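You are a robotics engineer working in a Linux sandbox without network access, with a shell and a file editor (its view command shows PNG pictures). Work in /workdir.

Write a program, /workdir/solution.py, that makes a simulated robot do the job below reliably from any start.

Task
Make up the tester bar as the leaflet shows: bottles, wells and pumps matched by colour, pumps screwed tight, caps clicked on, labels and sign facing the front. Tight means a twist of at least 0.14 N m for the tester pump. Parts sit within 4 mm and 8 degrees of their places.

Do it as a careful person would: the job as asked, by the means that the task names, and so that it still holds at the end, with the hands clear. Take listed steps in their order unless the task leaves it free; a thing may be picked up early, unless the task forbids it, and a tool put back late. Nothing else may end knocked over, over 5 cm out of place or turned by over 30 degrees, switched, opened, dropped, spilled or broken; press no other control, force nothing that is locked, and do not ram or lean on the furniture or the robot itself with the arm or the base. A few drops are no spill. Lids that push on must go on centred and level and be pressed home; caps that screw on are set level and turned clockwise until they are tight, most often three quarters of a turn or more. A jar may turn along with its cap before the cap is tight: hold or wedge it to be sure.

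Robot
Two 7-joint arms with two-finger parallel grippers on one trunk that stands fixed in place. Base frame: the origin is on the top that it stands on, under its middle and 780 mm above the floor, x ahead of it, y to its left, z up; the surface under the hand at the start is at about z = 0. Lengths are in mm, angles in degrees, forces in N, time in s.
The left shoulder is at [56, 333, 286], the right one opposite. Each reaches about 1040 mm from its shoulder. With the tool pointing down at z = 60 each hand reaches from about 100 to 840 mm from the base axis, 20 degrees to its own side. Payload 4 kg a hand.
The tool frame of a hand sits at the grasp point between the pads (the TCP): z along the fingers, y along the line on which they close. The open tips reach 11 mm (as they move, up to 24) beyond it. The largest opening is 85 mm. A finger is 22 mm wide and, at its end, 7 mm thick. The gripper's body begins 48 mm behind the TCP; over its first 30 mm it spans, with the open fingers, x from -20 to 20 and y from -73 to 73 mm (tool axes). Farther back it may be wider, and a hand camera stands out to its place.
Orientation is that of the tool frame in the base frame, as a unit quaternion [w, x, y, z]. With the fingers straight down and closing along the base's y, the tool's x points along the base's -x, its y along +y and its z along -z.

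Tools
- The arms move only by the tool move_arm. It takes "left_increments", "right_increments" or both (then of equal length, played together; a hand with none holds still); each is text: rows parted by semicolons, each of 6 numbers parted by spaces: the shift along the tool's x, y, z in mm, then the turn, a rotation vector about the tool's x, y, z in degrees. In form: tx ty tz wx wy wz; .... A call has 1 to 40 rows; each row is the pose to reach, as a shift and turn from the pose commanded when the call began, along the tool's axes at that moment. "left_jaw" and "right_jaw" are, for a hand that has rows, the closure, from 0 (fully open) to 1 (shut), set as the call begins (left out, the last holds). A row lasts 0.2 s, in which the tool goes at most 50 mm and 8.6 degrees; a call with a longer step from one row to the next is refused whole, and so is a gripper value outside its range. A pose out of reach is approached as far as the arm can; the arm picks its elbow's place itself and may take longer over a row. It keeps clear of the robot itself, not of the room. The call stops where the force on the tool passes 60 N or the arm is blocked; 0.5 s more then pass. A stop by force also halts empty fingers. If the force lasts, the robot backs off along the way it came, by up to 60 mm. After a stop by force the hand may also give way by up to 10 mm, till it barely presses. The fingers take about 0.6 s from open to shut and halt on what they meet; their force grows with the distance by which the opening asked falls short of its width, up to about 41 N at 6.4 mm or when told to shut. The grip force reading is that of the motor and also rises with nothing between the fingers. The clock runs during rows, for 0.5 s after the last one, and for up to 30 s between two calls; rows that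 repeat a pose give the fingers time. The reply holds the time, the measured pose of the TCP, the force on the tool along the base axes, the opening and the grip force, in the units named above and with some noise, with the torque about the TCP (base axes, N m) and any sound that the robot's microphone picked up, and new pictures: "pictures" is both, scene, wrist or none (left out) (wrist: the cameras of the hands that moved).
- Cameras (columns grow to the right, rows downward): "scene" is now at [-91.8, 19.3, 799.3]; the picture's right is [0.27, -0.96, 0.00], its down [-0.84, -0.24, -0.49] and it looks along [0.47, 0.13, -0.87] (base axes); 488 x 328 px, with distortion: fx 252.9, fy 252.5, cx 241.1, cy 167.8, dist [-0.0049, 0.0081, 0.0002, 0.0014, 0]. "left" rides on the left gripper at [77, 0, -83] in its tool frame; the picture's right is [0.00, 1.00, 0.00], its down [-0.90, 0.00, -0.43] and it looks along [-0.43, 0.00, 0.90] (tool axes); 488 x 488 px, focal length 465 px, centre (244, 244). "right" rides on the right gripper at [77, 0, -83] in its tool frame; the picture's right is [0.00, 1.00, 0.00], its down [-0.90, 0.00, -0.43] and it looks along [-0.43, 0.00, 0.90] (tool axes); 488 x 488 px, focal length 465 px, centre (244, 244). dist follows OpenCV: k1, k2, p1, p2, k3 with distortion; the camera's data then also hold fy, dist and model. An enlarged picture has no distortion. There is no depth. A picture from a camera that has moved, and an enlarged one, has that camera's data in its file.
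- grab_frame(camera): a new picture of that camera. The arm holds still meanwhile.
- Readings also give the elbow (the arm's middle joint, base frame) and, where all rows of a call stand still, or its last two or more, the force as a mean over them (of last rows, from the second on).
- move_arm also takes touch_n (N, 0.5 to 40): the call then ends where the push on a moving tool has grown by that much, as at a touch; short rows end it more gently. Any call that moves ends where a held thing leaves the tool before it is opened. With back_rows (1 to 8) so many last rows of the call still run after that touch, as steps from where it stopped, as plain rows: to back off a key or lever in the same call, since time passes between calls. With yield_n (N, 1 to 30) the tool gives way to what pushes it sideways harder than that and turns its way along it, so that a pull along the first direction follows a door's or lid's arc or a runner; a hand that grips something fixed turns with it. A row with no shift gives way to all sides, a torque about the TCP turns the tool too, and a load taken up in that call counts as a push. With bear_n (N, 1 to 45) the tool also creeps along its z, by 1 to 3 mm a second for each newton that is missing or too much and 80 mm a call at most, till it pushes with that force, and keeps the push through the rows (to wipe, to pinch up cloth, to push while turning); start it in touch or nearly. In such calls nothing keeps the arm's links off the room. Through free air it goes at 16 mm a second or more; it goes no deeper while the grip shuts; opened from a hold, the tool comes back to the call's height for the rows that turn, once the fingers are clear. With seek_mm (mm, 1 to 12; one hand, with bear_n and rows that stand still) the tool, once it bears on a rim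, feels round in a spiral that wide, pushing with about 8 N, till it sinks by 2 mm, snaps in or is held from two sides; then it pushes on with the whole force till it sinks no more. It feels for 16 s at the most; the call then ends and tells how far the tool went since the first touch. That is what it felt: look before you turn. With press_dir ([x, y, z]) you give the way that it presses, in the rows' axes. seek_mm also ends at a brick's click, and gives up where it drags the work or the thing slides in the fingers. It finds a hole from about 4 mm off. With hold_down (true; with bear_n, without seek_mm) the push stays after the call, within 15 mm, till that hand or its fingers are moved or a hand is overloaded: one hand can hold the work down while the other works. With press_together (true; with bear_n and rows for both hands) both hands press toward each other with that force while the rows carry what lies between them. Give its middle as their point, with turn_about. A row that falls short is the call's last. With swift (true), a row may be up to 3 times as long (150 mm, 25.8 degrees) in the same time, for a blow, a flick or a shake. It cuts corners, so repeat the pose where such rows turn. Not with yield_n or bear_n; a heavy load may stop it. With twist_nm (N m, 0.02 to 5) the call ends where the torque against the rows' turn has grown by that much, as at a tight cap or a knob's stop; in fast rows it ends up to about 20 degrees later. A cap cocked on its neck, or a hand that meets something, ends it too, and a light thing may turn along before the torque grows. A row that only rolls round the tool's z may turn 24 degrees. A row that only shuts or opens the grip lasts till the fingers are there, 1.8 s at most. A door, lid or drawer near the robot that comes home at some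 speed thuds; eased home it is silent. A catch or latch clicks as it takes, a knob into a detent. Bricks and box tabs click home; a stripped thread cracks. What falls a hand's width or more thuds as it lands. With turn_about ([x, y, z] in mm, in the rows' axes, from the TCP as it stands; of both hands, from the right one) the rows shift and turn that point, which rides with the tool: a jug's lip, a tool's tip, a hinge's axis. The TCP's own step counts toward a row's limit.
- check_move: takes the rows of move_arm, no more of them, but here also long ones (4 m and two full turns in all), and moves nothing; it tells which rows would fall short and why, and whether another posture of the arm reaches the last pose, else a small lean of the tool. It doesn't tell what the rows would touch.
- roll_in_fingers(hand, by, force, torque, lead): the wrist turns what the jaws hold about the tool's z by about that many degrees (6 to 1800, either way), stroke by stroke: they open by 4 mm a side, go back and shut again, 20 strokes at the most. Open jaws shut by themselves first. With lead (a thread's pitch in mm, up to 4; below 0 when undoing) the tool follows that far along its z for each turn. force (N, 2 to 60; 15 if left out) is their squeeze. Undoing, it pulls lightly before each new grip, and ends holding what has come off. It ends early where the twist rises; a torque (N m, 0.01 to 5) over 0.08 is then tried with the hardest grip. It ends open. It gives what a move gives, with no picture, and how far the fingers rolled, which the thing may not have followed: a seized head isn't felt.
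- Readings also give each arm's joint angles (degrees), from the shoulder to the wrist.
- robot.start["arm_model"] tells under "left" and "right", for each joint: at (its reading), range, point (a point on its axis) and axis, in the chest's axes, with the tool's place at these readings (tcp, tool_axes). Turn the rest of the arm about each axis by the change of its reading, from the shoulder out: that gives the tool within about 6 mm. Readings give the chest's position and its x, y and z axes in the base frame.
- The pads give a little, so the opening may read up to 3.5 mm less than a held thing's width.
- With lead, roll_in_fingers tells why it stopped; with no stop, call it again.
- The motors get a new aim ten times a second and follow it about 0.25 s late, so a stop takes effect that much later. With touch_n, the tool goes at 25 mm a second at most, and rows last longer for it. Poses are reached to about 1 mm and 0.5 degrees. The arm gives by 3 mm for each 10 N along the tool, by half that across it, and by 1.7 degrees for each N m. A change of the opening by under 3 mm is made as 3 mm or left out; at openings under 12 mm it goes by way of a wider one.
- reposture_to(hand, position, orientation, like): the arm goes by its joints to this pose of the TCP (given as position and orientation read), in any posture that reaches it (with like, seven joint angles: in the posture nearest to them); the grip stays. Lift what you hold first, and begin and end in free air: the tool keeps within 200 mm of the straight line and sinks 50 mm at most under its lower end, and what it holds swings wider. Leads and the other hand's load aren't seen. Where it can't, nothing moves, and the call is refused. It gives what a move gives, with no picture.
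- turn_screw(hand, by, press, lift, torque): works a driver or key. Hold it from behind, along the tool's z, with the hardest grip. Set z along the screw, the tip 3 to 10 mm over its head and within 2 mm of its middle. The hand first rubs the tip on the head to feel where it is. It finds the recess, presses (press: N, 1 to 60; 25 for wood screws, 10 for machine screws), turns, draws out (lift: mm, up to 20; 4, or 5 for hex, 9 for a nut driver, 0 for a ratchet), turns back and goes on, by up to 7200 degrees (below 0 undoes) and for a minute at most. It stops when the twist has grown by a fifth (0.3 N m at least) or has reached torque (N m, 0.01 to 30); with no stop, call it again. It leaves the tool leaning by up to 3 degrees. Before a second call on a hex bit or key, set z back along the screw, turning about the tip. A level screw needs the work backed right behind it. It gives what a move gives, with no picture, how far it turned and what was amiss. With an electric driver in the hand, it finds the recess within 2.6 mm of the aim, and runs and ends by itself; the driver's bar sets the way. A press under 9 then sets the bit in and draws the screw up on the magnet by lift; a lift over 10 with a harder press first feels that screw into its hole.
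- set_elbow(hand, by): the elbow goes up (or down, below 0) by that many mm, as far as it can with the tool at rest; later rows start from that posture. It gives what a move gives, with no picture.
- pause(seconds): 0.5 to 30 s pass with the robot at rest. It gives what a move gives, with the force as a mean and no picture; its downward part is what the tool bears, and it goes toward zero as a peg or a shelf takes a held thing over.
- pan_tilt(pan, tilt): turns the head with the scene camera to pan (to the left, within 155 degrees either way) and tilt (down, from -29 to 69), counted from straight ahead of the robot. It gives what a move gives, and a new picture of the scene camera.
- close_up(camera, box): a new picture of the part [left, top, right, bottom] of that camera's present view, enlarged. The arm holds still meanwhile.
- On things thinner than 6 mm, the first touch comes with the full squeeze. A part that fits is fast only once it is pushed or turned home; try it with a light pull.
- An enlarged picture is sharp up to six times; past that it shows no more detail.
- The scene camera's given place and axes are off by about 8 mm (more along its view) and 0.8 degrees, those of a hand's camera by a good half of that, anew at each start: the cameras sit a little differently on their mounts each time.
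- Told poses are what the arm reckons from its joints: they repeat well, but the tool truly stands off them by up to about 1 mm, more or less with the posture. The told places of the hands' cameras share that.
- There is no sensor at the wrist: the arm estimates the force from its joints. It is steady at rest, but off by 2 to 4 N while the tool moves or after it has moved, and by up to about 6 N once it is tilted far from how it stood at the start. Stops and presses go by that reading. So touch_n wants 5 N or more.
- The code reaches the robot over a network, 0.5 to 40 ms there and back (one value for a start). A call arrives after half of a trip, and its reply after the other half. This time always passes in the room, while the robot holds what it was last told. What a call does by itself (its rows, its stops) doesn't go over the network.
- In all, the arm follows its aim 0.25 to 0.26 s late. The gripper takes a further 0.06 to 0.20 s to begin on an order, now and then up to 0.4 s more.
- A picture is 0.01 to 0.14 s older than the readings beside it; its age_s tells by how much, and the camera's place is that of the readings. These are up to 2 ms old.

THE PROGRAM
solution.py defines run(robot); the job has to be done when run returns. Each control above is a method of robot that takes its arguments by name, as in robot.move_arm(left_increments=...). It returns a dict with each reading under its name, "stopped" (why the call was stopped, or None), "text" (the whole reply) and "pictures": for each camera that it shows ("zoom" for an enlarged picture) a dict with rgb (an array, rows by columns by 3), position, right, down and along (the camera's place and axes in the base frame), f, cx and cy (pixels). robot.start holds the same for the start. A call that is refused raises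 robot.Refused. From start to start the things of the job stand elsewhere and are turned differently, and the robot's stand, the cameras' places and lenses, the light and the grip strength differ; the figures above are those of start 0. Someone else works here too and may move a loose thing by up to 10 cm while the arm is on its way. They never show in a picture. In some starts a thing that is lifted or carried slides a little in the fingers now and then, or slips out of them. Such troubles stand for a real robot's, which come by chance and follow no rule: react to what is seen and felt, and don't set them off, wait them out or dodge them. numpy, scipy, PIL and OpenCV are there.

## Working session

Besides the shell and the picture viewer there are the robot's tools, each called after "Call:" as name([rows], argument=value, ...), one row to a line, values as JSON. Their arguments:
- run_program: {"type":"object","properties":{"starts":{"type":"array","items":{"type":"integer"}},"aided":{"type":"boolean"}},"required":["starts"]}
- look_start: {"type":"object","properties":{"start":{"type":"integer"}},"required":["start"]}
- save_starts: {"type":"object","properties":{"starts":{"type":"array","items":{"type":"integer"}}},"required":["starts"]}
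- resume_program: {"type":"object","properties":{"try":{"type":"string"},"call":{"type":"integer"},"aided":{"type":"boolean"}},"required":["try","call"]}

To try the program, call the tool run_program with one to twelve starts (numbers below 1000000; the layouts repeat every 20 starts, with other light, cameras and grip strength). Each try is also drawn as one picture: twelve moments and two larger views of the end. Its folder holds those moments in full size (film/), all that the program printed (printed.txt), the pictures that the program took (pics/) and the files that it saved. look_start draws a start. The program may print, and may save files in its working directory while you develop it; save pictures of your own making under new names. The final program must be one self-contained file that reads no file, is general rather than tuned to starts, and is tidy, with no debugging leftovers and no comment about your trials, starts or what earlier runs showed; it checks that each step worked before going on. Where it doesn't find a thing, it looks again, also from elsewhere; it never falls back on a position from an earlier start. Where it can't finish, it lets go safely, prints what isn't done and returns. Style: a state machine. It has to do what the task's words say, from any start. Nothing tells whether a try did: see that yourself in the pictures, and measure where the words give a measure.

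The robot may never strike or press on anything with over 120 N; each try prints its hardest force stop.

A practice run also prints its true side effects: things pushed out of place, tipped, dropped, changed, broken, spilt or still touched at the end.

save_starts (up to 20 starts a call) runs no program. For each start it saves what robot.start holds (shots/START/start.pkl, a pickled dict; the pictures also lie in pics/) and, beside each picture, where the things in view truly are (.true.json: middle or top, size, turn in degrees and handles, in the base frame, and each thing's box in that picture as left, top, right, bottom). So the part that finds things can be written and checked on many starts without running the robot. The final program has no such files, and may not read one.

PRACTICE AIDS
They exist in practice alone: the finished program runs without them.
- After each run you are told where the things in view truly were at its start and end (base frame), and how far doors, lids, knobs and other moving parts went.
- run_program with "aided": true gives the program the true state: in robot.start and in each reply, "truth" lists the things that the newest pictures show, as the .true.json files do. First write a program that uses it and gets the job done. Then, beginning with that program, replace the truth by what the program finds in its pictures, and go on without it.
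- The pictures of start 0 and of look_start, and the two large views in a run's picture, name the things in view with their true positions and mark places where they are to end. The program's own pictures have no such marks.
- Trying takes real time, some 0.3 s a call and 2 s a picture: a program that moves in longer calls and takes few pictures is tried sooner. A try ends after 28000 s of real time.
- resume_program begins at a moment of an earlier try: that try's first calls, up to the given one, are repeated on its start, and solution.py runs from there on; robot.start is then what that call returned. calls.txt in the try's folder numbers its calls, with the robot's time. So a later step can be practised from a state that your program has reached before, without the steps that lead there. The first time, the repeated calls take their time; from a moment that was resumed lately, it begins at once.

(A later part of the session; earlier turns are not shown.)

```bash
cd /workdir && cat src/p7_job.py
```

```text
# ---------------------------------------------------------------- the job

class State(enum.Enum):
    START = enum.auto()
    SURVEY = enum.auto()
    CHOOSE = enum.auto()
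    PICK = enum.auto()
    CARRY = enum.auto()
    HAND_OVER = enum.auto()
    SEAT = enum.auto()
    RELEASE = enum.auto()
    SCREW = enum.auto()
    PRESS = enum.auto()
    CHECK = enum.auto()
    RECOVER = enum.auto()
    REVIEW = enum.auto()
    FINISH = enum.auto()
    END = enum.auto()


@dataclass(eq=False)
class Task:
    """One part to be put in its place on the bar; `well` is None for the sign."""
    kind: Kind
    well: int = None
    part: Part = None      # once it is in its place
    clicked: bool = False
    done: bool = False
    setbacks: int = 0      # troubles, and stops on the way


BAR_SPOTS = ((290, 230), (290, 0), (290, 450), (430, 230), (290, -230))
PART_SPOTS = ((320, -210), (320, 550), (250, 30), (220, 290), (250, -450), (200, 750), (470, -50), (80, 100), (80, -130),
              (470, -400), (470, 700))
POKES = ((0, 0), (1, 0), (-1, 0), (0.5, 0.8), (-0.5, -0.8), (-0.5, 0.8), (0.5, -0.8), (2, 0), (-2, 0))
WIDE_POKES = ((3, 0), (-3, 0), (1.5, 0.8), (-1.5, -0.8), (-1.5, 0.8), (1.5, -0.8), (0, 1.7), (0, -1.7), (4, 0), (-4, 0))
SLOT_POKES = ((0, 0), (0, 3.4), (0, 0), (0, -3.4), (0, 0), (0, 1.7), (0, -1.7), (2.5, 0), (-2.5, 0))
NUDGES = ((0, 0, 0), (0, 20, 0), (0, -20, 0), (15, 0, 0), (-15, 0, 0), (0, 0, 30), (0, 0, -30))
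MOST_SETBACKS, MOST_TROUBLES = 12, 60
TOUCH = 7.0
TIGHT_TWIST = 0.28


class Job:
    def __init__(self, robot):
        self.robot = robot
        self.arms = [Arm(robot, 'right'), Arm(robot, 'left')]
        self.arm = self.arms[1]
        self.world = World(self.arms)
        self.bars = {}
        self.tasks = [Task(kind, well) for kind in STEPS[:3] for well in range(4)] + [Task(SIGNS)]
        self.unreviewed = [task for task in self.tasks if task.kind in (CAPS, SIGNS)]
        self.task = self.part = self.plan = None
        self.holding = self.shaken = False
        self.failures, self.offsets, self.troubles, self.seatings = [], {}, 0, 0

    def run(self):
        state = State.START
        while state is not State.END:
            try:
                state = getattr(self, state.name.lower())()
            except (Trouble, self.robot.Refused) as trouble:
                print('%s: %s' % (state.name.lower(), trouble))
                self.troubles += 1
                state = State.END if state is State.FINISH else State.FINISH if self.troubles > MOST_TROUBLES else State.RECOVER
        missing = [self.name(task) for task in self.tasks if not task.done]
        print('Not done: ' + ', '.join(missing) if missing else 'The tester bar is made up.')

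    # ---- helpers

    def name(self, task):
        colours = self.world.colours
        return task.kind.name if task.well is None else '%s of the %s well' % (
            task.kind.name, colours[task.well] if colours else 'number %d' % (task.well + 1))

    def planner(self, part=None):
        return Planner(self.world, self.arm, part, self.failures)

    def below(self, task):
        """The tasks at the same well that come before a task."""
        return [other for other in self.tasks[:self.tasks.index(task)] if other.well == task.well]

    def goal(self, task):
        bar = self.bars.get(self.arm, self.world.bar)
        if task.kind is SIGNS:
            return bar @ shift(SLOT_AHEAD)
        if task.kind is BOTTLES:
            return bar @ well_place(task.well)
        return shift(*self.below(task)[-1].part.pose[:2, 3], bar[2, 3] + task.kind.seat)

    def idle(self, arm):
        return self.arms[arm is self.arms[0]]

    def travel(self, goal, arm=None):
        """Moves a hand to a pose; with a load it goes slowly and stays low over the counter."""
        arm, world = arm or self.arm, self.world
        carried = self.part if self.holding and arm is self.arm else None
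        obstacles = Obstacles(world.blocks(carried) + world.clutter + world.margins() + hand_blocks(self.idle(arm).pose))
        balls = hand_balls(arm.opening)
        if not carried:
            return arm.travel(goal, obstacles, balls)
        load = np.c_[apply(inverse(self.plan.hold), carried.shape.balls[:, :3]), carried.shape.balls[:, 3] + 3]
        sunk = load - np.r_[goal[2, :3] * (carried.kind.slide - WIDE_BERTH - 4), 0]
        balls = np.vstack([balls, load, sunk])
        lanes = [world.lane(arm.pose[:3, 3], goal[:3, 3], ahead) for ahead in (SLOT_AHEAD, 0)[carried.kind is BOTTLES:]]
        way = next(filter(None, (arm.low_way(goal, lane, obstacles, balls) for lane in lanes)), None)
        self.probe('way', top=way and round(max(pose[2, 3] for pose in way)))
        if way:
            arm.go(way[0], pace=25)
            arm.go(*way, pace=25)
        else:
            arm.travel(arm.way_out(goal, obstacles, balls)[-1], obstacles, balls)
        self.lower(goal)

    def lower(self, goal):
        """Brings a load down the last stretch by touch, for it may hang lower than is known."""
        for _ in range(2):
            if not self.arm.move(goal, pace=5, rest=1, touch_n=TOUCH)['stopped'] or difference(self.arm.pose, goal)[0] < 12:
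                return
            self.must_hold()
            self.arm.move(raised(self.arm.pose, 6), rest=1)
        raise Trouble('the %s met something on its way down' % self.part)

    def park(self, arm):
        if difference(arm.pose, arm.parking)[0] > 30:
            self.travel(arm.parking, arm)

    def use(self, arm):
        """One arm works at a time, while the other waits at its own side."""
        self.park(self.idle(arm))
        self.arm = arm

    def picture(self):
        self.arm.move(self.arm.pose, rest=0)
        return View(self.arm, self.robot.grab_frame(camera=self.arm.side)['pictures'][self.arm.side])

    def look_from(self, options):
        """A view from the best of (penalty, arm, pose)."""
        arm, pose = self.planner().best_pose(options, FULL_OPENING)
        self.use(arm)
        self.travel(pose)
        if arm.opening < 80:
            arm.set_opening(FULL_OPENING)
        return self.picture()

    def look_at(self, point, distance, slope=0.0, sides=ALL_ROUND, arms=None):
        """A view of a point from one of some sides, which may be given with penalties."""
        options = []
        for arm, side, nearer in itertools.product(arms or self.arms, sides, (0, 50)):
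            pose = arm.view_pose(point, side, distance - nearer, slope)
            angles = arm.angles_for(pose)
            if angles is not None:
                penalty = sides[side] if isinstance(sides, dict) else 0.0
                options.append((penalty + nearer / 5 + abs(angles - arm.angles).sum() / 100, arm, pose))
        if not options:
            raise Trouble('no camera gets there')
        return self.look_from(options)

    def look_twice(self, point, arms=None):
        first = self.look_at(point, 480, arms=arms)
        return first, self.look_at(point, 440, 20, arms=[self.arm])

    def calibrate(self):
        """Finds the bar with the working arm's camera, and from views of it how that camera sits on its hand."""
        arm, world = self.arm, self.world
        for spot in BAR_SPOTS if world.bar is None else [world.bar[:2, 3] + [20, 0]] * 2:
            try:
                overview = self.look_at((*spot, 0), 530, arms=[arm])
            except Trouble:
                continue
            balance_white(overview)
            bar = find_bar(overview)
            if bar is not None:
                break
        else:
            raise Trouble('the tester bar is not in sight')
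        world.bar = bar if world.bar is None else world.bar
        rim = shift(*apply(bar @ well_place(3), [0, 0, WELL_DEPTH]))
        outward = heading(rim[:2, 3] - arm.shoulder[:2])
        views = [overview]
        for side, lean, distance in ((90, 0, 80), (90, 25, 110), (-90, -25, 110), (-90, 0, 80)):
            options = [(abs(extra) / 5 + farther / 5, arm, rim @ downward(outward + side + extra, lean) @ shift(z=-distance - farther))
                       for extra in (0, -25, 25, -50, 50) for farther in (0, 30, 60, 100)]
            views.append(self.look_from(options))
        for search in (16, 5, 5, 0):
            bar = shift(*bar[:2, 3], WELL_FLOOR) @ turn(z=heading(bar[:2, 0]))
            bar = fit(WELL_PIECES, bar, (bar, (10, 10, 1, 0, 0, 3)), views, 1.5, search, calibrate=True)
        if min(merit(view, WELL, 'tinted', bar @ well_place(3)) for view in views) < PLAUSIBLE:
            raise Trouble('the views of the bar disagree')
        world.bar = self.bars[arm] = bar
        world.colours = well_colours(overview, bar)
        return overview

    def search(self, parts):
        """Looks for parts where they were last seen, and then all over the counter, until they are found."""
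        near = [part.middle[:2] for part in parts if part.pose is None and part.former is not None]
        spots = sorted(PART_SPOTS, key=lambda spot: np.linalg.norm(spot - near[0])) if near else PART_SPOTS
        for spot in near + list(spots):
            if all(part.pose is not None for part in parts):
                return
            try:
                views = self.look_twice((*spot, 20))
            except Trouble:
                continue
            self.recheck(views[0])
            missing = [part for part in self.world.parts if part.pose is None]
            self.world.identify([views])
            for part in missing:
                if part.pose is not None:
                    self.examine(part)
        for part in parts:
            part.searches += part.pose is None

    def examine(self, part):
        """Looks closely from two more sides at a part that has turned up, for it may lean on something."""
        for _ in range(2):
            taken = [heading(view.camera[:3, 3] - part.middle) for view in part.views[1:]]
            sides = {side: 20 - min(abs(wrap(side - other)) for other in taken) / 6 for side in ALL_ROUND}
            try:
                part.views.append(self.look_at(part.middle, 290, 26, sides))
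            except Trouble:
                break
        for view in part.views:
            self.world.hide_nearer(view, part.middle, [part])
        self.world.refine(part, 5)
        self.world.allow_lean(part, NUDGES[:5] if part.shape.round else NUDGES)
        self.probe('examined', part=part)
        if support(part, part.pose) < (SURE + PLAUSIBLE) / 2:
            part.pose, part.views = None, []

    def relocate_bar(self):
        """The bar stands loose: after a trouble, it may have been shifted with all that is on it."""
        world, bar = self.world, self.world.bar
        views = [self.look_at(bar[:3, 3], 450)]
        world.hide_known(views[0])
        for search in (14, 3):
            bar = fit(BAR_PIECES, bar, (bar, (8, 8, 0, 0, 0, 2)), views, 2.0, search)
        before, after = (np.mean([merit(views[0], shape, paint, pose @ place) for shape, paint, place in BAR_PIECES[:2]])
                         for pose in (self.bars[self.arm], bar))
        distance, angle = difference(self.bars[self.arm], bar)
        self.probe('bar', before=round(before, 2), after=round(after, 2), distance=round(distance, 1), angle=round(angle, 2))
        if distance + 2 * angle > 4 and after > max(before + 0.1, PLAUSIBLE):
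            moved = bar @ inverse(self.bars[self.arm])
            world.bar, self.bars = moved @ world.bar, {arm: moved @ pose for arm, pose in self.bars.items()}
            for part in world.known():
                part.pose = part.pose if part.loose else moved @ part.pose

    def recheck(self, view):
        """Brings the loose parts in a view up to date; tells which of them it has judged."""
        judged = [part for part in self.world.known() if part.loose and self.world.in_sight(part, view)]
        for part in judged:
            if not self.world.confirm(part, view):
                part.lose()
        return judged

    def look_over(self, parts):
        """Looks afresh at the loose parts of a step, seeks those that have gone, and makes out how each is turned."""
        unseen = [part for part in parts if part.pose is not None]
        while unseen:
            group = [part.middle for part in unseen if np.linalg.norm(part.middle - unseen[0].middle) < 160]
            judged = self.recheck(self.look_at(np.mean(group, 0), 380))
            unseen = [part for part in unseen[1:] if part not in judged]
        at_hand = any(part.pose is not None for part in parts)
        self.search([part for part in parts if not (part.searches and at_hand)])
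        for part in parts:
            if part.pose is not None and not part.oriented:
                self.orient(part)

    def easiest(self, pairs):
        """Of some (task, part), the one with the best plan: (plan, task, part), or None."""
        options = []
        for stops in range(3):
            plans = [(self.planner(part).route(self.goal(task), stops), task, part) for task, part in pairs]
            options += [option for option in plans if option[0]]
            if any(plan.cost < 50 * (stops + 1) for plan, _, _ in options):
                break
        for task, part in [] if options else pairs:
            planner = self.planner(part)
            plan = part.kind is SIGNS and planner.handing_over() or planner.freeing()
            options += [(plan, task, part)] if plan else []
        return min(options, key=lambda option: option[0].cost + 10 * self.wells_beyond(*option[1:]), default=None)

    def wells_beyond(self, task, part):
        """How many empty wells a bottle would shut off, so that others have to be carried over it."""
        side = np.sign(apply(inverse(self.world.bar), part.middle)[1])
        return sum(other.kind is task.kind is BOTTLES and not other.done and (other.well - task.well) * side < 0
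                   for other in self.tasks)

    def orient(self, part):
        """Makes out a part's printed face or a cap's open end, looking at one side and, in doubt, at the other."""
        kind, evidence = part.kind, 0.0
        sides = [part.pose, part.pose @ kind.flips[0]] if kind.flips else []
        while sides and (abs(evidence) < 0.75 or kind is SIGNS):
            view = self.look_at_front(part, sides)
            if view is None:
                break
            self.world.confirm(part, view)
            eye = apply(inverse(part.pose), view.camera[:3, 3]) - part.shape.middle
            facing = (-eye[2] if kind is CAPS else eye[0]) > 0
            pose = part.pose if facing else part.pose @ kind.flips[0]
            if kind is CAPS:
                near = self.enlarged(view, pose[:3, 3], 30)
                found = hollow_evidence(near, fit(part.pieces, pose, resting_slack(CAP, pose, 1, 0), [near], 1.0))
            else:
                found = print_evidence(view, part, pose)
            evidence += found if facing else -found
            sides = [side for side in sides if difference(side, pose)[1] > 90]
< truncated lines 310-427 >
...  if self.part.kind is PUMPS:
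            return State.SCREW
        return State.PRESS if self.part.kind is CAPS and not self.task.clicked else self.complete()

    def complete(self):
        self.task.done = True
        print('%s: done' % self.name(self.task))
        return State.CHOOSE

    # ---- states

    def start(self):
        for arm in self.arms:
            arm.move(raised(arm.pose, max(380 - arm.pose[2, 3], 0)), opening=FULL_OPENING)
            angles = arm.angles_for(arm.pose)
            angles[6] = np.clip(angles[6], -150, 150)
            arm.swing_to(arm.pose_at(angles))
        return State.SURVEY

    def survey(self):
        world, overviews, pairs = self.world, [], []
        for arm, spot in zip(self.arms, PART_SPOTS):
            self.use(arm)
            overviews.append(self.calibrate())
            pairs.append(self.look_twice((*spot, 20), [arm]))
        world.locate_leaflet(overviews + [view for pair in pairs for view in pair])
        world.identify(pairs)
        for view, _ in pairs:
            world.note_clutter(view)
        return State.CHOOSE

    def choose(self):
        """Takes up the leaflet's next step and picks a part for it: one that has strayed, or the easiest to get."""
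        self.task = None
        if self.shaken:
            self.shaken = False
            self.relocate_bar()
        ready = [task for task in self.tasks if not task.done and task.setbacks < MOST_SETBACKS
                 and all(other.done for other in self.below(task))]
        if not ready:
            return State.REVIEW
        tasks = [task for task in ready if task.kind is ready[0].kind]
        self.task = tasks[0]
        for task in tasks:
            if task.part:
                self.task, self.part = task, task.part
                return State.SCREW if task.kind is PUMPS else State.PRESS
        pairs = [(task, part) for task in tasks for part in self.world.parts if part.kind is task.kind and part.loose
                 and (part.kind in (CAPS, SIGNS) or part.colour == self.world.colours[task.well])]
        parts = list(dict.fromkeys(part for _, part in pairs))
        self.look_over(parts)
        pairs = [(task, part) for task, part in pairs if part.pose is not None]
        for task, part in pairs:
            if self.in_place(task, part.pose):
                self.task, self.part = task, part
                return self.adopt()
        pairs = [(task, part) for task, part in pairs if part.kind is not CAPS or task is tasks[0]]
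        best = self.easiest([(task, part) for task, part in pairs if part.former is not None]) or self.easiest(pairs)
        if best is None:
            for task in tasks:
                task.setbacks += 3
            raise Trouble('no %s can be got for its place' % self.task.kind.name)
        self.plan, self.task, self.part = best
        return State.PICK

    def pick(self):
        part, plan = self.part, self.plan
        self.use(plan.arm)
        arm = self.arm
        self.failures.append((arm, part.pose @ plan.hold))
        self.travel(raised(part.pose @ plan.hold, HOVER))
        arm.set_opening(plan.grip.width + plan.gap)
        before = part.pose
        if not self.world.confirm(part, self.picture()) or difference(before, part.pose)[1] > 15:
            self.failures.pop()
            part.lose()
            raise Trouble('the %s is no longer where it was' % part)
        tool = part.pose @ plan.hold
        arm.move(raised(tool, HOVER - 10))
        arm.move(raised(tool, 6), pace=5, touch_n=TOUCH)
        if arm.pose[2, 3] > tool[2, 3] + 9:
            raise Trouble('the hand met something on its way to the %s' % part)
        if plan.grip.endwise and part.kind is SIGNS:  # the tips feel for the surface, and skim it as they close
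            arm.move(tool @ shift(z=6), pace=2, touch_n=TOUCH)
            arm.move(arm.pose @ shift(z=finger_reach(arm.opening) - finger_reach(plan.grip.width)), rest=1)
        else:
            arm.move(tool, pace=3, rest=1)
            arm.settle(tool)
        held = inverse(arm.pose) @ part.pose
        arm.set_opening(part.kind.shut_to, yield_n=12)
        self.probe('closed', moved=as_step(inverse(tool) @ arm.pose))
        if not plan.grip.width - 3.8 < arm.opening < plan.grip.width + 2.5:
            raise Trouble('the fingers did not close well on the %s' % part)
        plan.hold = inverse(shift(y=-apply(held, [0, plan.grip.along, plan.grip.height])[1]) @ held)
        self.holding, self.seatings, arm.snapped = True, 0, False
        arm.move(raised(arm.pose, 20), pace=5)
        self.must_hold()
        return State.CARRY

    def carry(self):
        """Brings the part over its target and looks at both, the pump a second time from closer."""
        arm, plan, kind = self.arm, self.plan, self.part.kind
        if plan.taker:
            self.travel(plan.target @ plan.hold)
            self.must_hold()
            return State.HAND_OVER
        heights = [kind.entry * plan.final + 28] + [34.0] * (kind is PUMPS and plan.final)
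        for height in heights:
            for _ in range(3):
                over = raised(plan.target @ plan.hold, height)
                if arm.leeway(over) < -2:
                    raise Trouble('the target is out of reach with this hold')
                if np.linalg.norm((arm.pose - over)[:2, 3]) > 20 or difference(arm.pose, over)[1] > 12:
                    self.travel(over)
                else:
                    arm.move(over, pace=6, rest=1, touch_n=TOUCH)
                self.must_hold()
                view = self.picture()
                slid = self.grip_in(view)
                if plan.final:
                    self.target_in(view)
                if not slid:
                    break
            aim = plan.target @ plan.hold
            arm.settle(raised(aim, arm.pose[2, 3] - aim[2, 3]))
        return State.SEAT

    def hand_over(self):
        """The other hand comes in along its fingers and takes the part; the first lets go and draws back."""
        giver, taker, part = self.arm, self.plan.taker.arm, self.part
        part.pose = giver.pose @ inverse(self.plan.hold)
        tool = part.pose @ self.plan.taker.hold
        self.travel(tool @ shift(z=-HOVER - 15), taker)
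        taker.set_opening(30)
        taker.move(tool, pace=5, touch_n=TOUCH)
        taken = difference(taker.pose, tool)[0] < 6 and taker.set_opening(0) and 2 < taker.opening < 7
        leaving = giver if taken else taker
        leaving.set_opening(leaving.opening + PICK_GAP)
        leaving.move(leaving.pose @ shift(z=-HOVER - 15), pace=10)
        if taken:
            self.arm, self.plan, part.oriented = taker, self.plan.taker, False
        self.park(leaving)
        if not taken:
            raise Trouble('the %s hand did not get hold of the %s' % (taker.side, part))
        return State.CARRY

    def seat(self):
        """Lowers the part until it touches; where it catches on a rim, tries again a little to the side.

        It is in once it is near its seat, or well below a rim that it has been felt to stand on.
        """
        arm, plan, kind = self.arm, self.plan, self.part.kind
        aim = plan.target @ plan.hold
        sideways = turn(z=heading(aim[:2, 1]) + 90)
        height, highest = arm.pose[2, 3] - aim[2, 3], 0.0
        pokes = [np.array(poke) * kind.play for poke in POKES + WIDE_POKES * bool(self.seatings)]
        pokes.sort(key=lambda poke: np.linalg.norm(poke - 0.7 * plan.final * self.offsets.get((arm, kind), 0)))
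        self.seatings += 1
        for poke in np.array(SLOT_POKES) if kind is SIGNS else pokes:
            goal = shift(*apply(sideways, [*poke, 0])) @ aim
            arm.settle(raised(goal, height))
            reply = arm.move(raised(goal, -25), pace=3, touch_n=TOUCH)
            self.must_hold()
            gap = arm.pose[2, 3] - aim[2, 3]
            self.probe('poke', poke=poke, gap=gap, reply=reply, goal=goal)
            if not plan.final:
                return State.RELEASE
            if gap < kind.leftover or kind in (BOTTLES, SIGNS) and gap < highest - 0.7 * kind.entry:
                self.offsets[arm, kind] = poke
                return State.RELEASE
            highest = max(highest, gap)
            height = gap + 4 + kind.entry * (kind in (BOTTLES, SIGNS))
            arm.move(raised(goal, height), pace=8)
        if self.seatings >= (3 if kind is PUMPS else 2):
            raise Trouble('the %s does not go into its place' % self.part)
        arm.move(raised(arm.pose, 15), pace=8)
        return State.CARRY

    def release(self):
        arm, part, plan = self.arm, self.part, self.plan
        part.pose, part.views = shift(*(arm.pose @ inverse(plan.hold))[:2, 3] - plan.target[:2, 3]) @ plan.target, []
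        self.failures.pop()
        if plan.final and part.kind is CAPS:
            self.push((20, 28))
        self.let_go()
        self.task.setbacks += not plan.final
        return State.CHECK if plan.final else State.CHOOSE

    def check(self):
        """Looks whether the part stands in its place, once the fingers are off it."""
        self.verify(self.task, self.part, (None, 0, 25))
        return self.adopt()

    def screw(self):
        """Turns the pump clockwise, stroke by stroke, until the twist that it holds is well over the one asked for."""
        task, part = self.task, self.part
        seated = shift(*part.pose[:2, 3], self.goal(task)[2, 3])
        self.plan, stroke = self.planner(part).screwing(seated)
        arm, hold, width = self.plan.arm, self.plan.hold, self.plan.grip.width
        self.use(arm)
        self.failures.append((arm, seated @ hold))
        self.travel(raised(seated @ hold, HOVER))
        arm.set_opening(width + PICK_GAP)
        view = self.picture()
        view.cover([])
        part.pose = fit(part.pieces, part.pose, resting_slack(PUMP, part.pose, 2, 0), [view], 2.0, 4.0)
        seated[:2, 3] = part.pose[:2, 3]

        def tool_at(angle, turned):
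            return raised(seated @ turn(z=-angle) @ hold, -min(THREAD_PITCH * turned / 360, THREAD_TRAVEL))

        turned = 360 * (seated[2, 3] - part.pose[2, 3]) / THREAD_PITCH
        arm.move(raised(tool_at(0, turned), 6), pace=5, touch_n=TOUCH)
        if arm.pose[2, 3] > tool_at(0, turned)[2, 3] + 9:
            raise Trouble('the hand met something on its way to the %s' % part)
        for _ in range(int(1320 / stroke)):
            arm.move(tool_at(0, turned), rest=1)
            arm.settle(tool_at(0, turned))
            arm.set_opening(0)
            self.must_hold()
            start = arm.pose
            reply = arm.play([tool_at(angle, turned + angle) for angle in np.arange(6, stroke + 1, 6)], twist_nm=TIGHT_TWIST)
            tight = False
            if reply['stopped']:
                self.probe('stroke', reply=reply, turned=turned + difference(start, arm.pose)[1], twist=arm.torque[2])
                axis = shift(*seated[:3, 3])
                reply = arm.play([axis @ turn(z=-angle) @ inverse(axis) @ arm.pose for angle in np.arange(1, 11)], twist_nm=TIGHT_TWIST)
                tight = bool(reply['stopped'])
                self.probe('text', text=reply['stopped'])
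            angle = difference(start, arm.pose)[1]
            turned += angle
            part.pose = raised(seated, -min(THREAD_PITCH * turned / 360, THREAD_TRAVEL))
            arm.set_opening(width + RELEASE_GAP)
            self.probe('stroke', reply=reply, turned=turned, twist=arm.torque[2])
            if tight and turned > 270:
                self.let_go()
                self.failures.pop()
                part.pose = raised(seated, -THREAD_TRAVEL)
                return self.complete()
            arm.play([tool_at(back, turned) for back in np.linspace(angle, 0, 2 + int(angle / 8))[1:]])
        raise Trouble('the %s does not get tight' % part)

    def press(self):
        """Presses a cap home with the shut fingertips."""
        task, part = self.task, self.part
        top = shift(*part.pose[:2, 3], self.goal(task)[2, 3] + 34)
        options = [(0.4 * abs(lean), arm, top @ downward(side, lean) @ shift(-9 * np.sign(lean), 0, -finger_reach(0)))
                   for arm in self.arms for side in ALL_ROUND for lean in (0, 10, -10, 20, -20)]
        arm, tool = self.planner(part).best_pose(options, 0.0)
        self.use(arm)
        self.travel(raised(tool, 25))
        arm.set_opening(0)
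        arm.snapped = False
        arm.move(raised(tool, -4), pace=3, touch_n=TOUCH)
        self.push((30, 40))
        arm.move(raised(tool, 40), pace=10)
        if not task.clicked:
            raise Trouble('the cap does not click on')
        return self.complete()

    def recover(self):
        """Frees the hand after a trouble: a part still in it is set down, one that has gone is sought again."""
        arm, part = self.arm, self.part
        if self.task:
            self.task.setbacks += 1
            self.shaken = True
        if self.holding:
            arm.set_opening(part.kind.shut_to)
            self.holding = self.in_fingers()
            part.pose = arm.pose @ inverse(self.plan.hold)
            if self.holding:
                self.put_down()
            else:
                part.lose()
        if arm.opening < 60:
            arm.set_opening(arm.opening + 12)
        arm.move(arm.lifted_to(arm.pose, arm.pose[2, 3] + HOVER), pace=12)
        return State.CHOOSE if len(self.bars) == 2 else State.SURVEY if self.troubles < 3 else State.FINISH

    def put_down(self):
        """Sets the part in the fingers down on the free mat, as it hangs."""
        arm, part, plan = self.arm, self.part, self.plan
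        part.pose = arm.pose @ inverse(plan.hold)
        planner = self.planner(part)
        places = [(difference(pose, part.pose)[1] / 10, pose) for place in planner.resting_places() for pose in planner.spun(place)]
        places += [(30.0, place) for place in planner.places_as_it_is()]
        _, place = planner.placing(plan, places, HOVER)
        if place is not None:
            self.travel(raised(place @ plan.hold, 35))
            arm.move(raised(place @ plan.hold, -10), pace=4, touch_n=TOUCH)
        part.pose = arm.pose @ inverse(plan.hold)
        self.let_go()
        part.lose()

    def review(self):
        """Looks once more at the caps, which stand on all the rest, and at the sign; what has gone is put back."""
        while self.unreviewed:
            task = self.unreviewed.pop()
            if task.done:
                try:
                    self.verify(task, task.part, (None, 20, 0))
                except Trouble:
                    if task.part.loose:
                        task.part, task.done = None, False
                    raise
        return State.FINISH

    def finish(self):
        if self.holding:
            self.put_down()
        for arm in (self.arm, self.idle(self.arm)):
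            self.park(arm)
        return State.END


def run(robot):
    Job(robot).run()
```

Call:
run_program(starts=[32,35,36,37,38,48], aided=true)

```text
start 32: the program ran to its end; ended at 1610 s after 994 calls; force stops 0; side effects: none; picture: runs/027_start32/film.png
truly, at the start (base frame, mm): tester bottle middle [346.0, 606.0, 66.0], turned 114.0 degrees; tester bottle middle [413.0, 610.0, 66.0], turned -104.0 degrees; tester bottle middle [340.0, 525.0, 66.0], turned -70.0 degrees; tester bottle middle [415.0, 522.0, 66.0], turned -96.0 degrees; tester sign middle [245.0, 575.0, 29.0], turned -90.0 degrees; tester pump middle [440.0, -171.0, 79.0], turned -90.0 degrees; dust cap middle [217.0, -168.0, 25.0], turned 180.0 degrees; tester pump middle [370.0, -171.0, 79.0], turned -90.0 degrees; dust cap middle [217.0, -240.0, 25.0], turned 180.0 degrees; tester pump middle [440.0, -241.0, 79.0], turned -90.0 degrees; dust cap middle [281.0, -168.0, 25.0], turned 180.0 degrees; tester pump middle [370.0, -241.0, 79.0], turned -90.0 degrees; dust cap middle [281.0, -240.0, 25.0], turned 180.0 degrees; conditioner bottle middle [577.0, 409.0, 161.0], turned -90.0 degrees; conditioner bottle middle [582.0, 493.0, 161.0], turned -91.0 degrees; conditioner bottle middle [583.0, 327.0, 161.0], turned -90.0 degrees
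truly, at the end (base frame, mm): tester bottle middle [260.0, 386.0, 82.0], turned -92.0 degrees; tester bottle middle [260.0, 309.0, 82.0], turned -93.0 degrees; tester bottle middle [260.0, 231.0, 82.0], turned -92.0 degrees; tester bottle middle [260.0, 154.0, 82.0], turned -93.0 degrees; tester sign middle [205.0, 271.0, 45.0], turned -90.0 degrees; tester pump middle [260.0, 386.0, 107.0], turned 161.0 degrees; dust cap middle [260.0, 386.0, 160.0], turned -132.0 degrees; tester pump middle [260.0, 309.0, 107.0], turned 31.0 degrees; dust cap middle [260.0, 309.0, 160.0], turned 140.0 degrees; tester pump middle [260.0, 231.0, 107.0], turned -137.0 degrees; dust cap middle [260.0, 231.0, 160.0], turned 154.0 degrees; tester pump middle [260.0, 154.0, 107.0], turned 156.0 degrees; dust cap middle [260.0, 154.0, 160.0], turned -101.0 degrees; hair towel middle [72.0, 878.0, 29.0], its own corners [[171.0, 935.0, 3.0], [51.0, 852.0, 5.0], [-33.0, 941.0, 3.0], [194.0, 868.0, 9.0]], 19% lying open; lab beaker middle [395.0, 725.0, 48.0], turned 180.0 degrees
truly, parts that move: flip lid turns from 0 (shut) to 165 (open) degrees: -0 at the start, -0 to -0 on the way, -0 at the end; flip lid turns from 0 (shut) to 165 (open) degrees: -0 at the start, -0 to -0 on the way, -0 at the end; flip lid turns from 0 (shut) to 165 (open) degrees: -0 at the start, -0 to -0 on the way, -0 at the end; flip lid turns from 0 (shut) to 165 (open) degrees: -0 at the start, -0 to -0 on the way, -0 at the end; price checker switch slides from 0 (shut) to 14 (open) mm: 0 at the start, 0 to 0 on the way, 0 at the end; ticket printer switch slides from 0 (shut) to 14 (open) mm: 0 at the start, 0 to 0 on the way, 0 at the end; print key slides from 0 (shut) to 4 (open) mm: -0 at the start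, -0 to -0 on the way, -0 at the end; kitchen scale tare button slides from 0 (shut) to 2 (open) mm: -0 at the start, -0 to -0 on the way, -0 at the end

start 35: the program ran to its end; ended at 1523 s after 945 calls; force stops 0; side effects: none; picture: runs/027_start35/film.png
truly, at the start (base frame, mm): tester bottle middle [335.0, 615.0, 66.0], turned -82.0 degrees; tester bottle middle [413.0, 610.0, 66.0], turned -104.0 degrees; tester bottle middle [326.0, 529.0, 66.0], turned 10.0 degrees; tester bottle middle [415.0, 522.0, 66.0], turned -96.0 degrees; tester sign middle [245.0, 575.0, 29.0], turned -90.0 degrees; tester pump middle [440.0, -171.0, 79.0], turned -90.0 degrees; dust cap middle [201.0, -163.0, 21.0], turned 131.0 degrees; tester pump middle [370.0, -171.0, 79.0], turned -90.0 degrees; dust cap middle [217.0, -240.0, 25.0], turned 180.0 degrees; tester pump middle [440.0, -241.0, 79.0], turned -90.0 degrees; dust cap middle [281.0, -168.0, 25.0], turned 180.0 degrees; tester pump middle [370.0, -241.0, 79.0], turned -90.0 degrees; dust cap middle [281.0, -240.0, 25.0], turned 180.0 degrees; conditioner bottle middle [577.0, 409.0, 161.0], turned -90.0 degrees; conditioner bottle middle [583.0, 502.0, 161.0], turned -96.0 degrees; conditioner bottle middle [577.0, 335.0, 161.0], turned -90.0 degrees
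truly, at the end (base frame, mm): tester bottle middle [260.0, 387.0, 82.0], turned -93.0 degrees; tester bottle middle [260.0, 309.0, 82.0], turned -90.0 degrees; tester bottle middle [260.0, 231.0, 82.0], turned -93.0 degrees; tester bottle middle [260.0, 153.0, 82.0], turned -93.0 degrees; tester sign middle [205.0, 269.0, 45.0], turned -90.0 degrees; tester pump middle [260.0, 387.0, 107.0], turned 151.0 degrees; dust cap middle [260.0, 153.0, 160.0], turned -133.0 degrees; tester pump middle [260.0, 309.0, 107.0], turned 92.0 degrees; dust cap middle [260.0, 387.0, 160.0], turned -40.0 degrees; tester pump middle [260.0, 231.0, 107.0], turned -149.0 degrees; dust cap middle [260.0, 309.0, 160.0], turned -158.0 degrees; tester pump middle [260.0, 153.0, 107.0], turned 156.0 degrees; dust cap middle [260.0, 231.0, 160.0], turned 134.0 degrees; hair towel middle [72.0, 878.0, 29.0], its own corners [[170.0, 935.0, 3.0], [51.0, 852.0, 5.0], [-33.0, 941.0, 3.0], [194.0, 868.0, 9.0]], 19% lying open; lab beaker middle [395.0, 725.0, 48.0], turned -180.0 degrees
truly, parts that move: flip lid turns from 0 (shut) to 165 (open) degrees: -0 at the start, -0 to -0 on the way, -0 at the end; flip lid turns from 0 (shut) to 165 (open) degrees: -0 at the start, -0 to -0 on the way, -0 at the end; flip lid turns from 0 (shut) to 165 (open) degrees: -0 at the start, -0 to -0 on the way, -0 at the end; flip lid turns from 0 (shut) to 165 (open) degrees: -0 at the start, -0 to -0 on the way, -0 at the end; print key slides from 0 (shut) to 4 (open) mm: -0 at the start, -0 to -0 on the way, -0 at the end; kitchen scale tare button slides from 0 (shut) to 2 (open) mm: -0 at the start, -0 to -0 on the way, -0 at the end; price checker switch slides from 0 (shut) to 14 (open) mm: 0 at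 the start, 0 to 0 on the way, 0 at the end; roll cover turns from 0 (shut) to 110 (open) degrees: -0 at the start, -0 to -0 on the way, -0 at the end

start 36: the program ran to its end; ended at 1742 s after 1078 calls; force stops 0; side effects: none; picture: runs/027_start36/film.png
truly, at the start (base frame, mm): tester bottle middle [335.0, 615.0, 66.0], turned -82.0 degrees; tester bottle middle [413.0, 610.0, 66.0], turned -104.0 degrees; tester bottle middle [340.0, 525.0, 66.0], turned -70.0 degrees; tester bottle middle [415.0, 522.0, 66.0], turned -96.0 degrees; tester sign middle [245.0, 575.0, 29.0], turned -90.0 degrees; tester pump middle [440.0, -171.0, 79.0], turned -90.0 degrees; dust cap middle [217.0, -168.0, 25.0], turned 180.0 degrees; tester pump middle [370.0, -171.0, 79.0], turned -90.0 degrees; dust cap middle [217.0, -240.0, 25.0], turned 180.0 degrees; tester pump middle [440.0, -241.0, 79.0], turned -90.0 degrees; dust cap middle [281.0, -168.0, 25.0], turned 180.0 degrees; tester pump middle [370.0, -241.0, 79.0], turned -90.0 degrees; dust cap middle [281.0, -240.0, 25.0], turned 180.0 degrees; conditioner bottle middle [580.0, 491.0, 161.0], turned -96.0 degrees; conditioner bottle middle [577.0, 409.0, 161.0], turned -90.0 degrees; conditioner bottle middle [577.0, 154.0, 161.0], turned -88.0 degrees
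truly, at the end (base frame, mm): tester bottle middle [260.0, 387.0, 82.0], turned -92.0 degrees; tester bottle middle [260.0, 309.0, 82.0], turned -91.0 degrees; tester bottle middle [260.0, 230.0, 82.0], turned -90.0 degrees; tester bottle middle [260.0, 153.0, 82.0], turned -92.0 degrees; tester sign middle [205.0, 270.0, 45.0], turned -90.0 degrees; tester pump middle [260.0, 387.0, 107.0], turned 146.0 degrees; dust cap middle [260.0, 387.0, 160.0], turned -157.0 degrees; tester pump middle [260.0, 309.0, 107.0], turned -153.0 degrees; dust cap middle [260.0, 309.0, 160.0], turned 0.0 degrees; tester pump middle [260.0, 230.0, 107.0], turned -131.0 degrees; dust cap middle [260.0, 230.0, 160.0], turned 28.0 degrees; tester pump middle [260.0, 153.0, 107.0], turned -132.0 degrees; dust cap middle [260.0, 153.0, 160.0], turned -120.0 degrees; hair towel middle [72.0, 878.0, 29.0], its own corners [[171.0, 935.0, 3.0], [51.0, 852.0, 5.0], [-33.0, 941.0, 3.0], [194.0, 868.0, 9.0]], 19% lying open; lab beaker middle [395.0, 725.0, 48.0], turned 180.0 degrees
truly, parts that move: flip lid turns from 0 (shut) to 165 (open) degrees: -0 at the start, -0 to -0 on the way, -0 at the end; flip lid turns from 0 (shut) to 165 (open) degrees: -0 at the start, -0 to -0 on the way, -0 at the end; flip lid turns from 0 (shut) to 165 (open) degrees: -0 at the start, -0 to -0 on the way, -0 at the end; price checker switch slides from 0 (shut) to 14 (open) mm: 0 at the start, 0 to 0 on the way, 0 at the end; flip lid turns from 0 (shut) to 165 (open) degrees: -0 at the start, -0 to -0 on the way, -0 at the end; ticket printer switch slides from 0 (shut) to 14 (open) mm: 0 at the start, 0 to 0 on the way, 0 at the end; print key slides from 0 (shut) to 4 (open) mm: -0 at the start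, -0 to -0 on the way, -0 at the end; kitchen scale tare button slides from 0 (shut) to 2 (open) mm: -0 at the start, -0 to -0 on the way, -0 at the end

start 37: the program ran to its end; ended at 1506 s after 929 calls; force stops 0; side effects: none; picture: runs/027_start37/film.png
truly, at the start (base frame, mm): tester bottle middle [335.0, 615.0, 66.0], turned -82.0 degrees; tester bottle middle [413.0, 610.0, 66.0], turned -104.0 degrees; tester bottle middle [340.0, 525.0, 66.0], turned -70.0 degrees; tester bottle middle [415.0, 522.0, 66.0], turned -96.0 degrees; tester sign middle [245.0, 575.0, 29.0], turned -90.0 degrees; tester pump middle [440.0, -171.0, 79.0], turned -90.0 degrees; dust cap middle [217.0, -168.0, 25.0], turned 180.0 degrees; tester pump middle [370.0, -171.0, 79.0], turned -90.0 degrees; dust cap middle [217.0, -240.0, 25.0], turned 180.0 degrees; tester pump middle [440.0, -241.0, 79.0], turned -90.0 degrees; dust cap middle [295.0, -181.0, 21.0], turned 86.0 degrees; tester pump middle [370.0, -241.0, 79.0], turned -90.0 degrees; dust cap middle [281.0, -240.0, 25.0], turned 180.0 degrees; conditioner bottle middle [581.0, 330.0, 161.0], turned -89.0 degrees; conditioner bottle middle [577.0, 409.0, 161.0], turned -90.0 degrees; conditioner bottle middle [589.0, 249.0, 161.0], turned -88.0 degrees
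truly, at the end (base frame, mm): tester bottle middle [260.0, 387.0, 82.0], turned -93.0 degrees; tester bottle middle [260.0, 308.0, 82.0], turned -92.0 degrees; tester bottle middle [260.0, 231.0, 82.0], turned -92.0 degrees; tester bottle middle [260.0, 153.0, 82.0], turned -92.0 degrees; tester sign middle [205.0, 269.0, 45.0], turned -90.0 degrees; tester pump middle [260.0, 387.0, 107.0], turned 149.0 degrees; dust cap middle [260.0, 387.0, 160.0], turned -60.0 degrees; tester pump middle [260.0, 308.0, 107.0], turned -74.0 degrees; dust cap middle [260.0, 308.0, 160.0], turned -138.0 degrees; tester pump middle [260.0, 231.0, 107.0], turned -132.0 degrees; dust cap middle [260.0, 153.0, 160.0], turned -130.0 degrees; tester pump middle [260.0, 153.0, 107.0], turned 155.0 degrees; dust cap middle [260.0, 231.0, 160.0], turned -25.0 degrees; hair towel middle [72.0, 878.0, 29.0], its own corners [[170.0, 935.0, 3.0], [51.0, 852.0, 5.0], [-33.0, 941.0, 3.0], [194.0, 868.0, 9.0]], 19% lying open; lab beaker middle [395.0, 725.0, 48.0], turned -180.0 degrees
truly, parts that move: flip lid turns from 0 (shut) to 165 (open) degrees: -0 at the start, -0 to -0 on the way, -0 at the end; flip lid turns from 0 (shut) to 165 (open) degrees: -0 at the start, -0 to -0 on the way, -0 at the end; flip lid turns from 0 (shut) to 165 (open) degrees: -0 at the start, -0 to -0 on the way, -0 at the end; flip lid turns from 0 (shut) to 165 (open) degrees: -0 at the start, -0 to -0 on the way, -0 at the end; price checker switch slides from 0 (shut) to 14 (open) mm: 0 at the start, 0 to 0 on the way, 0 at the end; ticket printer switch slides from 0 (shut) to 14 (open) mm: 0 at the start, 0 to 0 on the way, 0 at the end; print key slides from 0 (shut) to 4 (open) mm: -0 at the start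, -0 to -0 on the way, -0 at the end; kitchen scale tare button slides from 0 (shut) to 2 (open) mm: -0 at the start, -0 to -0 on the way, -0 at the end

start 38: the program ran to its end; ended at 1532 s after 963 calls; force stops 0; side effects: none; picture: runs/027_start38/film.png
truly, at the start (base frame, mm): tester bottle middle [413.0, 610.0, 66.0], turned -104.0 degrees; tester bottle middle [340.0, 525.0, 66.0], turned -70.0 degrees; tester bottle middle [415.0, 522.0, 66.0], turned -96.0 degrees; tester sign middle [245.0, 575.0, 29.0], turned -90.0 degrees; tester pump middle [440.0, -171.0, 79.0], turned -90.0 degrees; dust cap middle [217.0, -168.0, 25.0], turned 180.0 degrees; tester pump middle [370.0, -171.0, 79.0], turned -90.0 degrees; dust cap middle [217.0, -240.0, 25.0], turned 180.0 degrees; tester pump middle [440.0, -241.0, 79.0], turned -90.0 degrees; dust cap middle [294.0, -156.0, 21.0], turned 42.0 degrees; tester pump middle [370.0, -241.0, 79.0], turned -90.0 degrees; dust cap middle [281.0, -240.0, 25.0], turned 180.0 degrees; conditioner bottle middle [588.0, 416.0, 161.0], turned -86.0 degrees; conditioner bottle middle [579.0, 502.0, 161.0], turned -93.0 degrees; conditioner bottle middle [577.0, 335.0, 161.0], turned -90.0 degrees; conditioner bottle middle [577.0, 581.0, 161.0], turned -90.0 degrees
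truly, at the end (base frame, mm): tester bottle middle [260.0, 386.0, 82.0], turned -92.0 degrees; tester bottle middle [259.0, 309.0, 82.0], turned -91.0 degrees; tester bottle middle [260.0, 230.0, 82.0], turned -92.0 degrees; tester bottle middle [260.0, 152.0, 82.0], turned -93.0 degrees; tester sign middle [205.0, 269.0, 45.0], turned -90.0 degrees; tester pump middle [260.0, 386.0, 107.0], turned 127.0 degrees; dust cap middle [260.0, 386.0, 160.0], turned -159.0 degrees; tester pump middle [259.0, 309.0, 107.0], turned 34.0 degrees; dust cap middle [259.0, 309.0, 160.0], turned -140.0 degrees; tester pump middle [260.0, 230.0, 107.0], turned -148.0 degrees; dust cap middle [260.0, 152.0, 160.0], turned -157.0 degrees; tester pump middle [260.0, 152.0, 107.0], turned 152.0 degrees; dust cap middle [260.0, 230.0, 160.0], turned -69.0 degrees; hair towel middle [72.0, 878.0, 29.0], its own corners [[170.0, 935.0, 3.0], [51.0, 852.0, 5.0], [-33.0, 941.0, 3.0], [194.0, 868.0, 9.0]], 19% lying open; lab beaker middle [395.0, 725.0, 48.0], turned -180.0 degrees
truly, parts that move: flip lid turns from 0 (shut) to 165 (open) degrees: -0 at the start, -0 to -0 on the way, -0 at the end; flip lid turns from 0 (shut) to 165 (open) degrees: -0 at the start, -0 to -0 on the way, -0 at the end; flip lid turns from 0 (shut) to 165 (open) degrees: -0 at the start, -0 to -0 on the way, -0 at the end; flip lid turns from 0 (shut) to 165 (open) degrees: -0 at the start, -0 to -0 on the way, -0 at the end; print key slides from 0 (shut) to 4 (open) mm: -0 at the start, -0 to -0 on the way, -0 at the end; roll cover turns from 0 (shut) to 110 (open) degrees: -0 at the start, -0 to -0 on the way, -0 at the end; flip lid turns from 0 (shut) to 165 (open) degrees: 0 at the start, 0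 to 0 on the way, -0 at the end; kitchen scale tare button slides from 0 (shut) to 2 (open) mm: -0 at the start, -0 to -0 on the way, -0 at the end

start 48: the program ran to its end; ended at 2217 s after 1339 calls; force stops 0; side effects: none; picture: runs/027_start48/film.png
truly, at the start (base frame, mm): tester bottle middle [272.0, 605.0, 66.0], turned -171.0 degrees; tester bottle middle [381.0, 607.0, 66.0], turned 21.0 degrees; tester bottle middle [290.0, 525.0, 66.0], turned -70.0 degrees; tester bottle middle [365.0, 522.0, 66.0], turned -96.0 degrees; tester sign middle [195.0, 575.0, 29.0], turned -90.0 degrees; tester pump middle [390.0, -171.0, 79.0], turned -90.0 degrees; dust cap middle [167.0, -168.0, 25.0], turned 180.0 degrees; tester pump middle [320.0, -171.0, 79.0], turned -90.0 degrees; dust cap middle [167.0, -240.0, 25.0], turned 180.0 degrees; tester pump middle [390.0, -241.0, 79.0], turned -90.0 degrees; dust cap middle [231.0, -168.0, 25.0], turned 180.0 degrees; tester pump middle [320.0, -241.0, 79.0], turned -90.0 degrees; dust cap middle [246.0, -247.0, 21.0], turned -148.0 degrees; conditioner bottle middle [530.0, 142.0, 161.0], turned -90.0 degrees; flip lid middle [605.0, -9.0, 265.0], turned to -0.0 degrees (shut 0.0, open 165.0); shampoo bottle middle [605.0, 65.0, 158.0], turned -92.0 degrees
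truly, at the end (base frame, mm): tester bottle middle [211.0, 386.0, 82.0], turned -92.0 degrees; tester bottle middle [210.0, 309.0, 82.0], turned -92.0 degrees; tester bottle middle [210.0, 231.0, 82.0], turned -93.0 degrees; tester bottle middle [209.0, 153.0, 82.0], turned -91.0 degrees; tester sign middle [155.0, 271.0, 45.0], turned -90.0 degrees; tester pump middle [211.0, 386.0, 107.0], turned -119.0 degrees; dust cap middle [211.0, 386.0, 160.0], turned 71.0 degrees; tester pump middle [210.0, 309.0, 107.0], turned 28.0 degrees; dust cap middle [210.0, 309.0, 160.0], turned 100.0 degrees; tester pump middle [210.0, 231.0, 107.0], turned -134.0 degrees; dust cap middle [210.0, 231.0, 160.0], turned -57.0 degrees; tester pump middle [209.0, 153.0, 107.0], turned -73.0 degrees; dust cap middle [209.0, 153.0, 160.0], turned -116.0 degrees; lab beaker middle [345.0, 725.0, 48.0], turned 180.0 degrees; hair towel middle [22.0, 878.0, 29.0], its own corners [[121.0, 935.0, 3.0], [1.0, 852.0, 5.0], [-83.0, 941.0, 3.0], [144.0, 868.0, 9.0]], 19% lying open; print key middle [475.0, -598.0, 101.0], slid to -0.0 (shut 0.0, open 4.0)
truly, parts that move: flip lid turns from 0 (shut) to 165 (open) degrees: -0 at the start, -0 to -0 on the way, -0 at the end; flip lid turns from 0 (shut) to 165 (open) degrees: -0 at the start, -0 to -0 on the way, -0 at the end; flip lid turns from 0 (shut) to 165 (open) degrees: -0 at the start, -0 to -0 on the way, -0 at the end; flip lid turns from 0 (shut) to 165 (open) degrees: -0 at the start, -0 to -0 on the way, -0 at the end; roll cover turns from 0 (shut) to 110 (open) degrees: -0 at the start, -0 to -0 on the way, -0 at the end; flip lid turns from 0 (shut) to 165 (open) degrees: 0 at the start, 0 to 0 on the way, 0 at the end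; flip lid turns from 0 (shut) to 165 (open) degrees: 0 at the start, 0 to 0 on the way, 0 at the end; kitchen scale tare button slides from 0 (shut) to 2 (open) mm: -0 at the start, -0 to -0 on the way, -0 at the end
```

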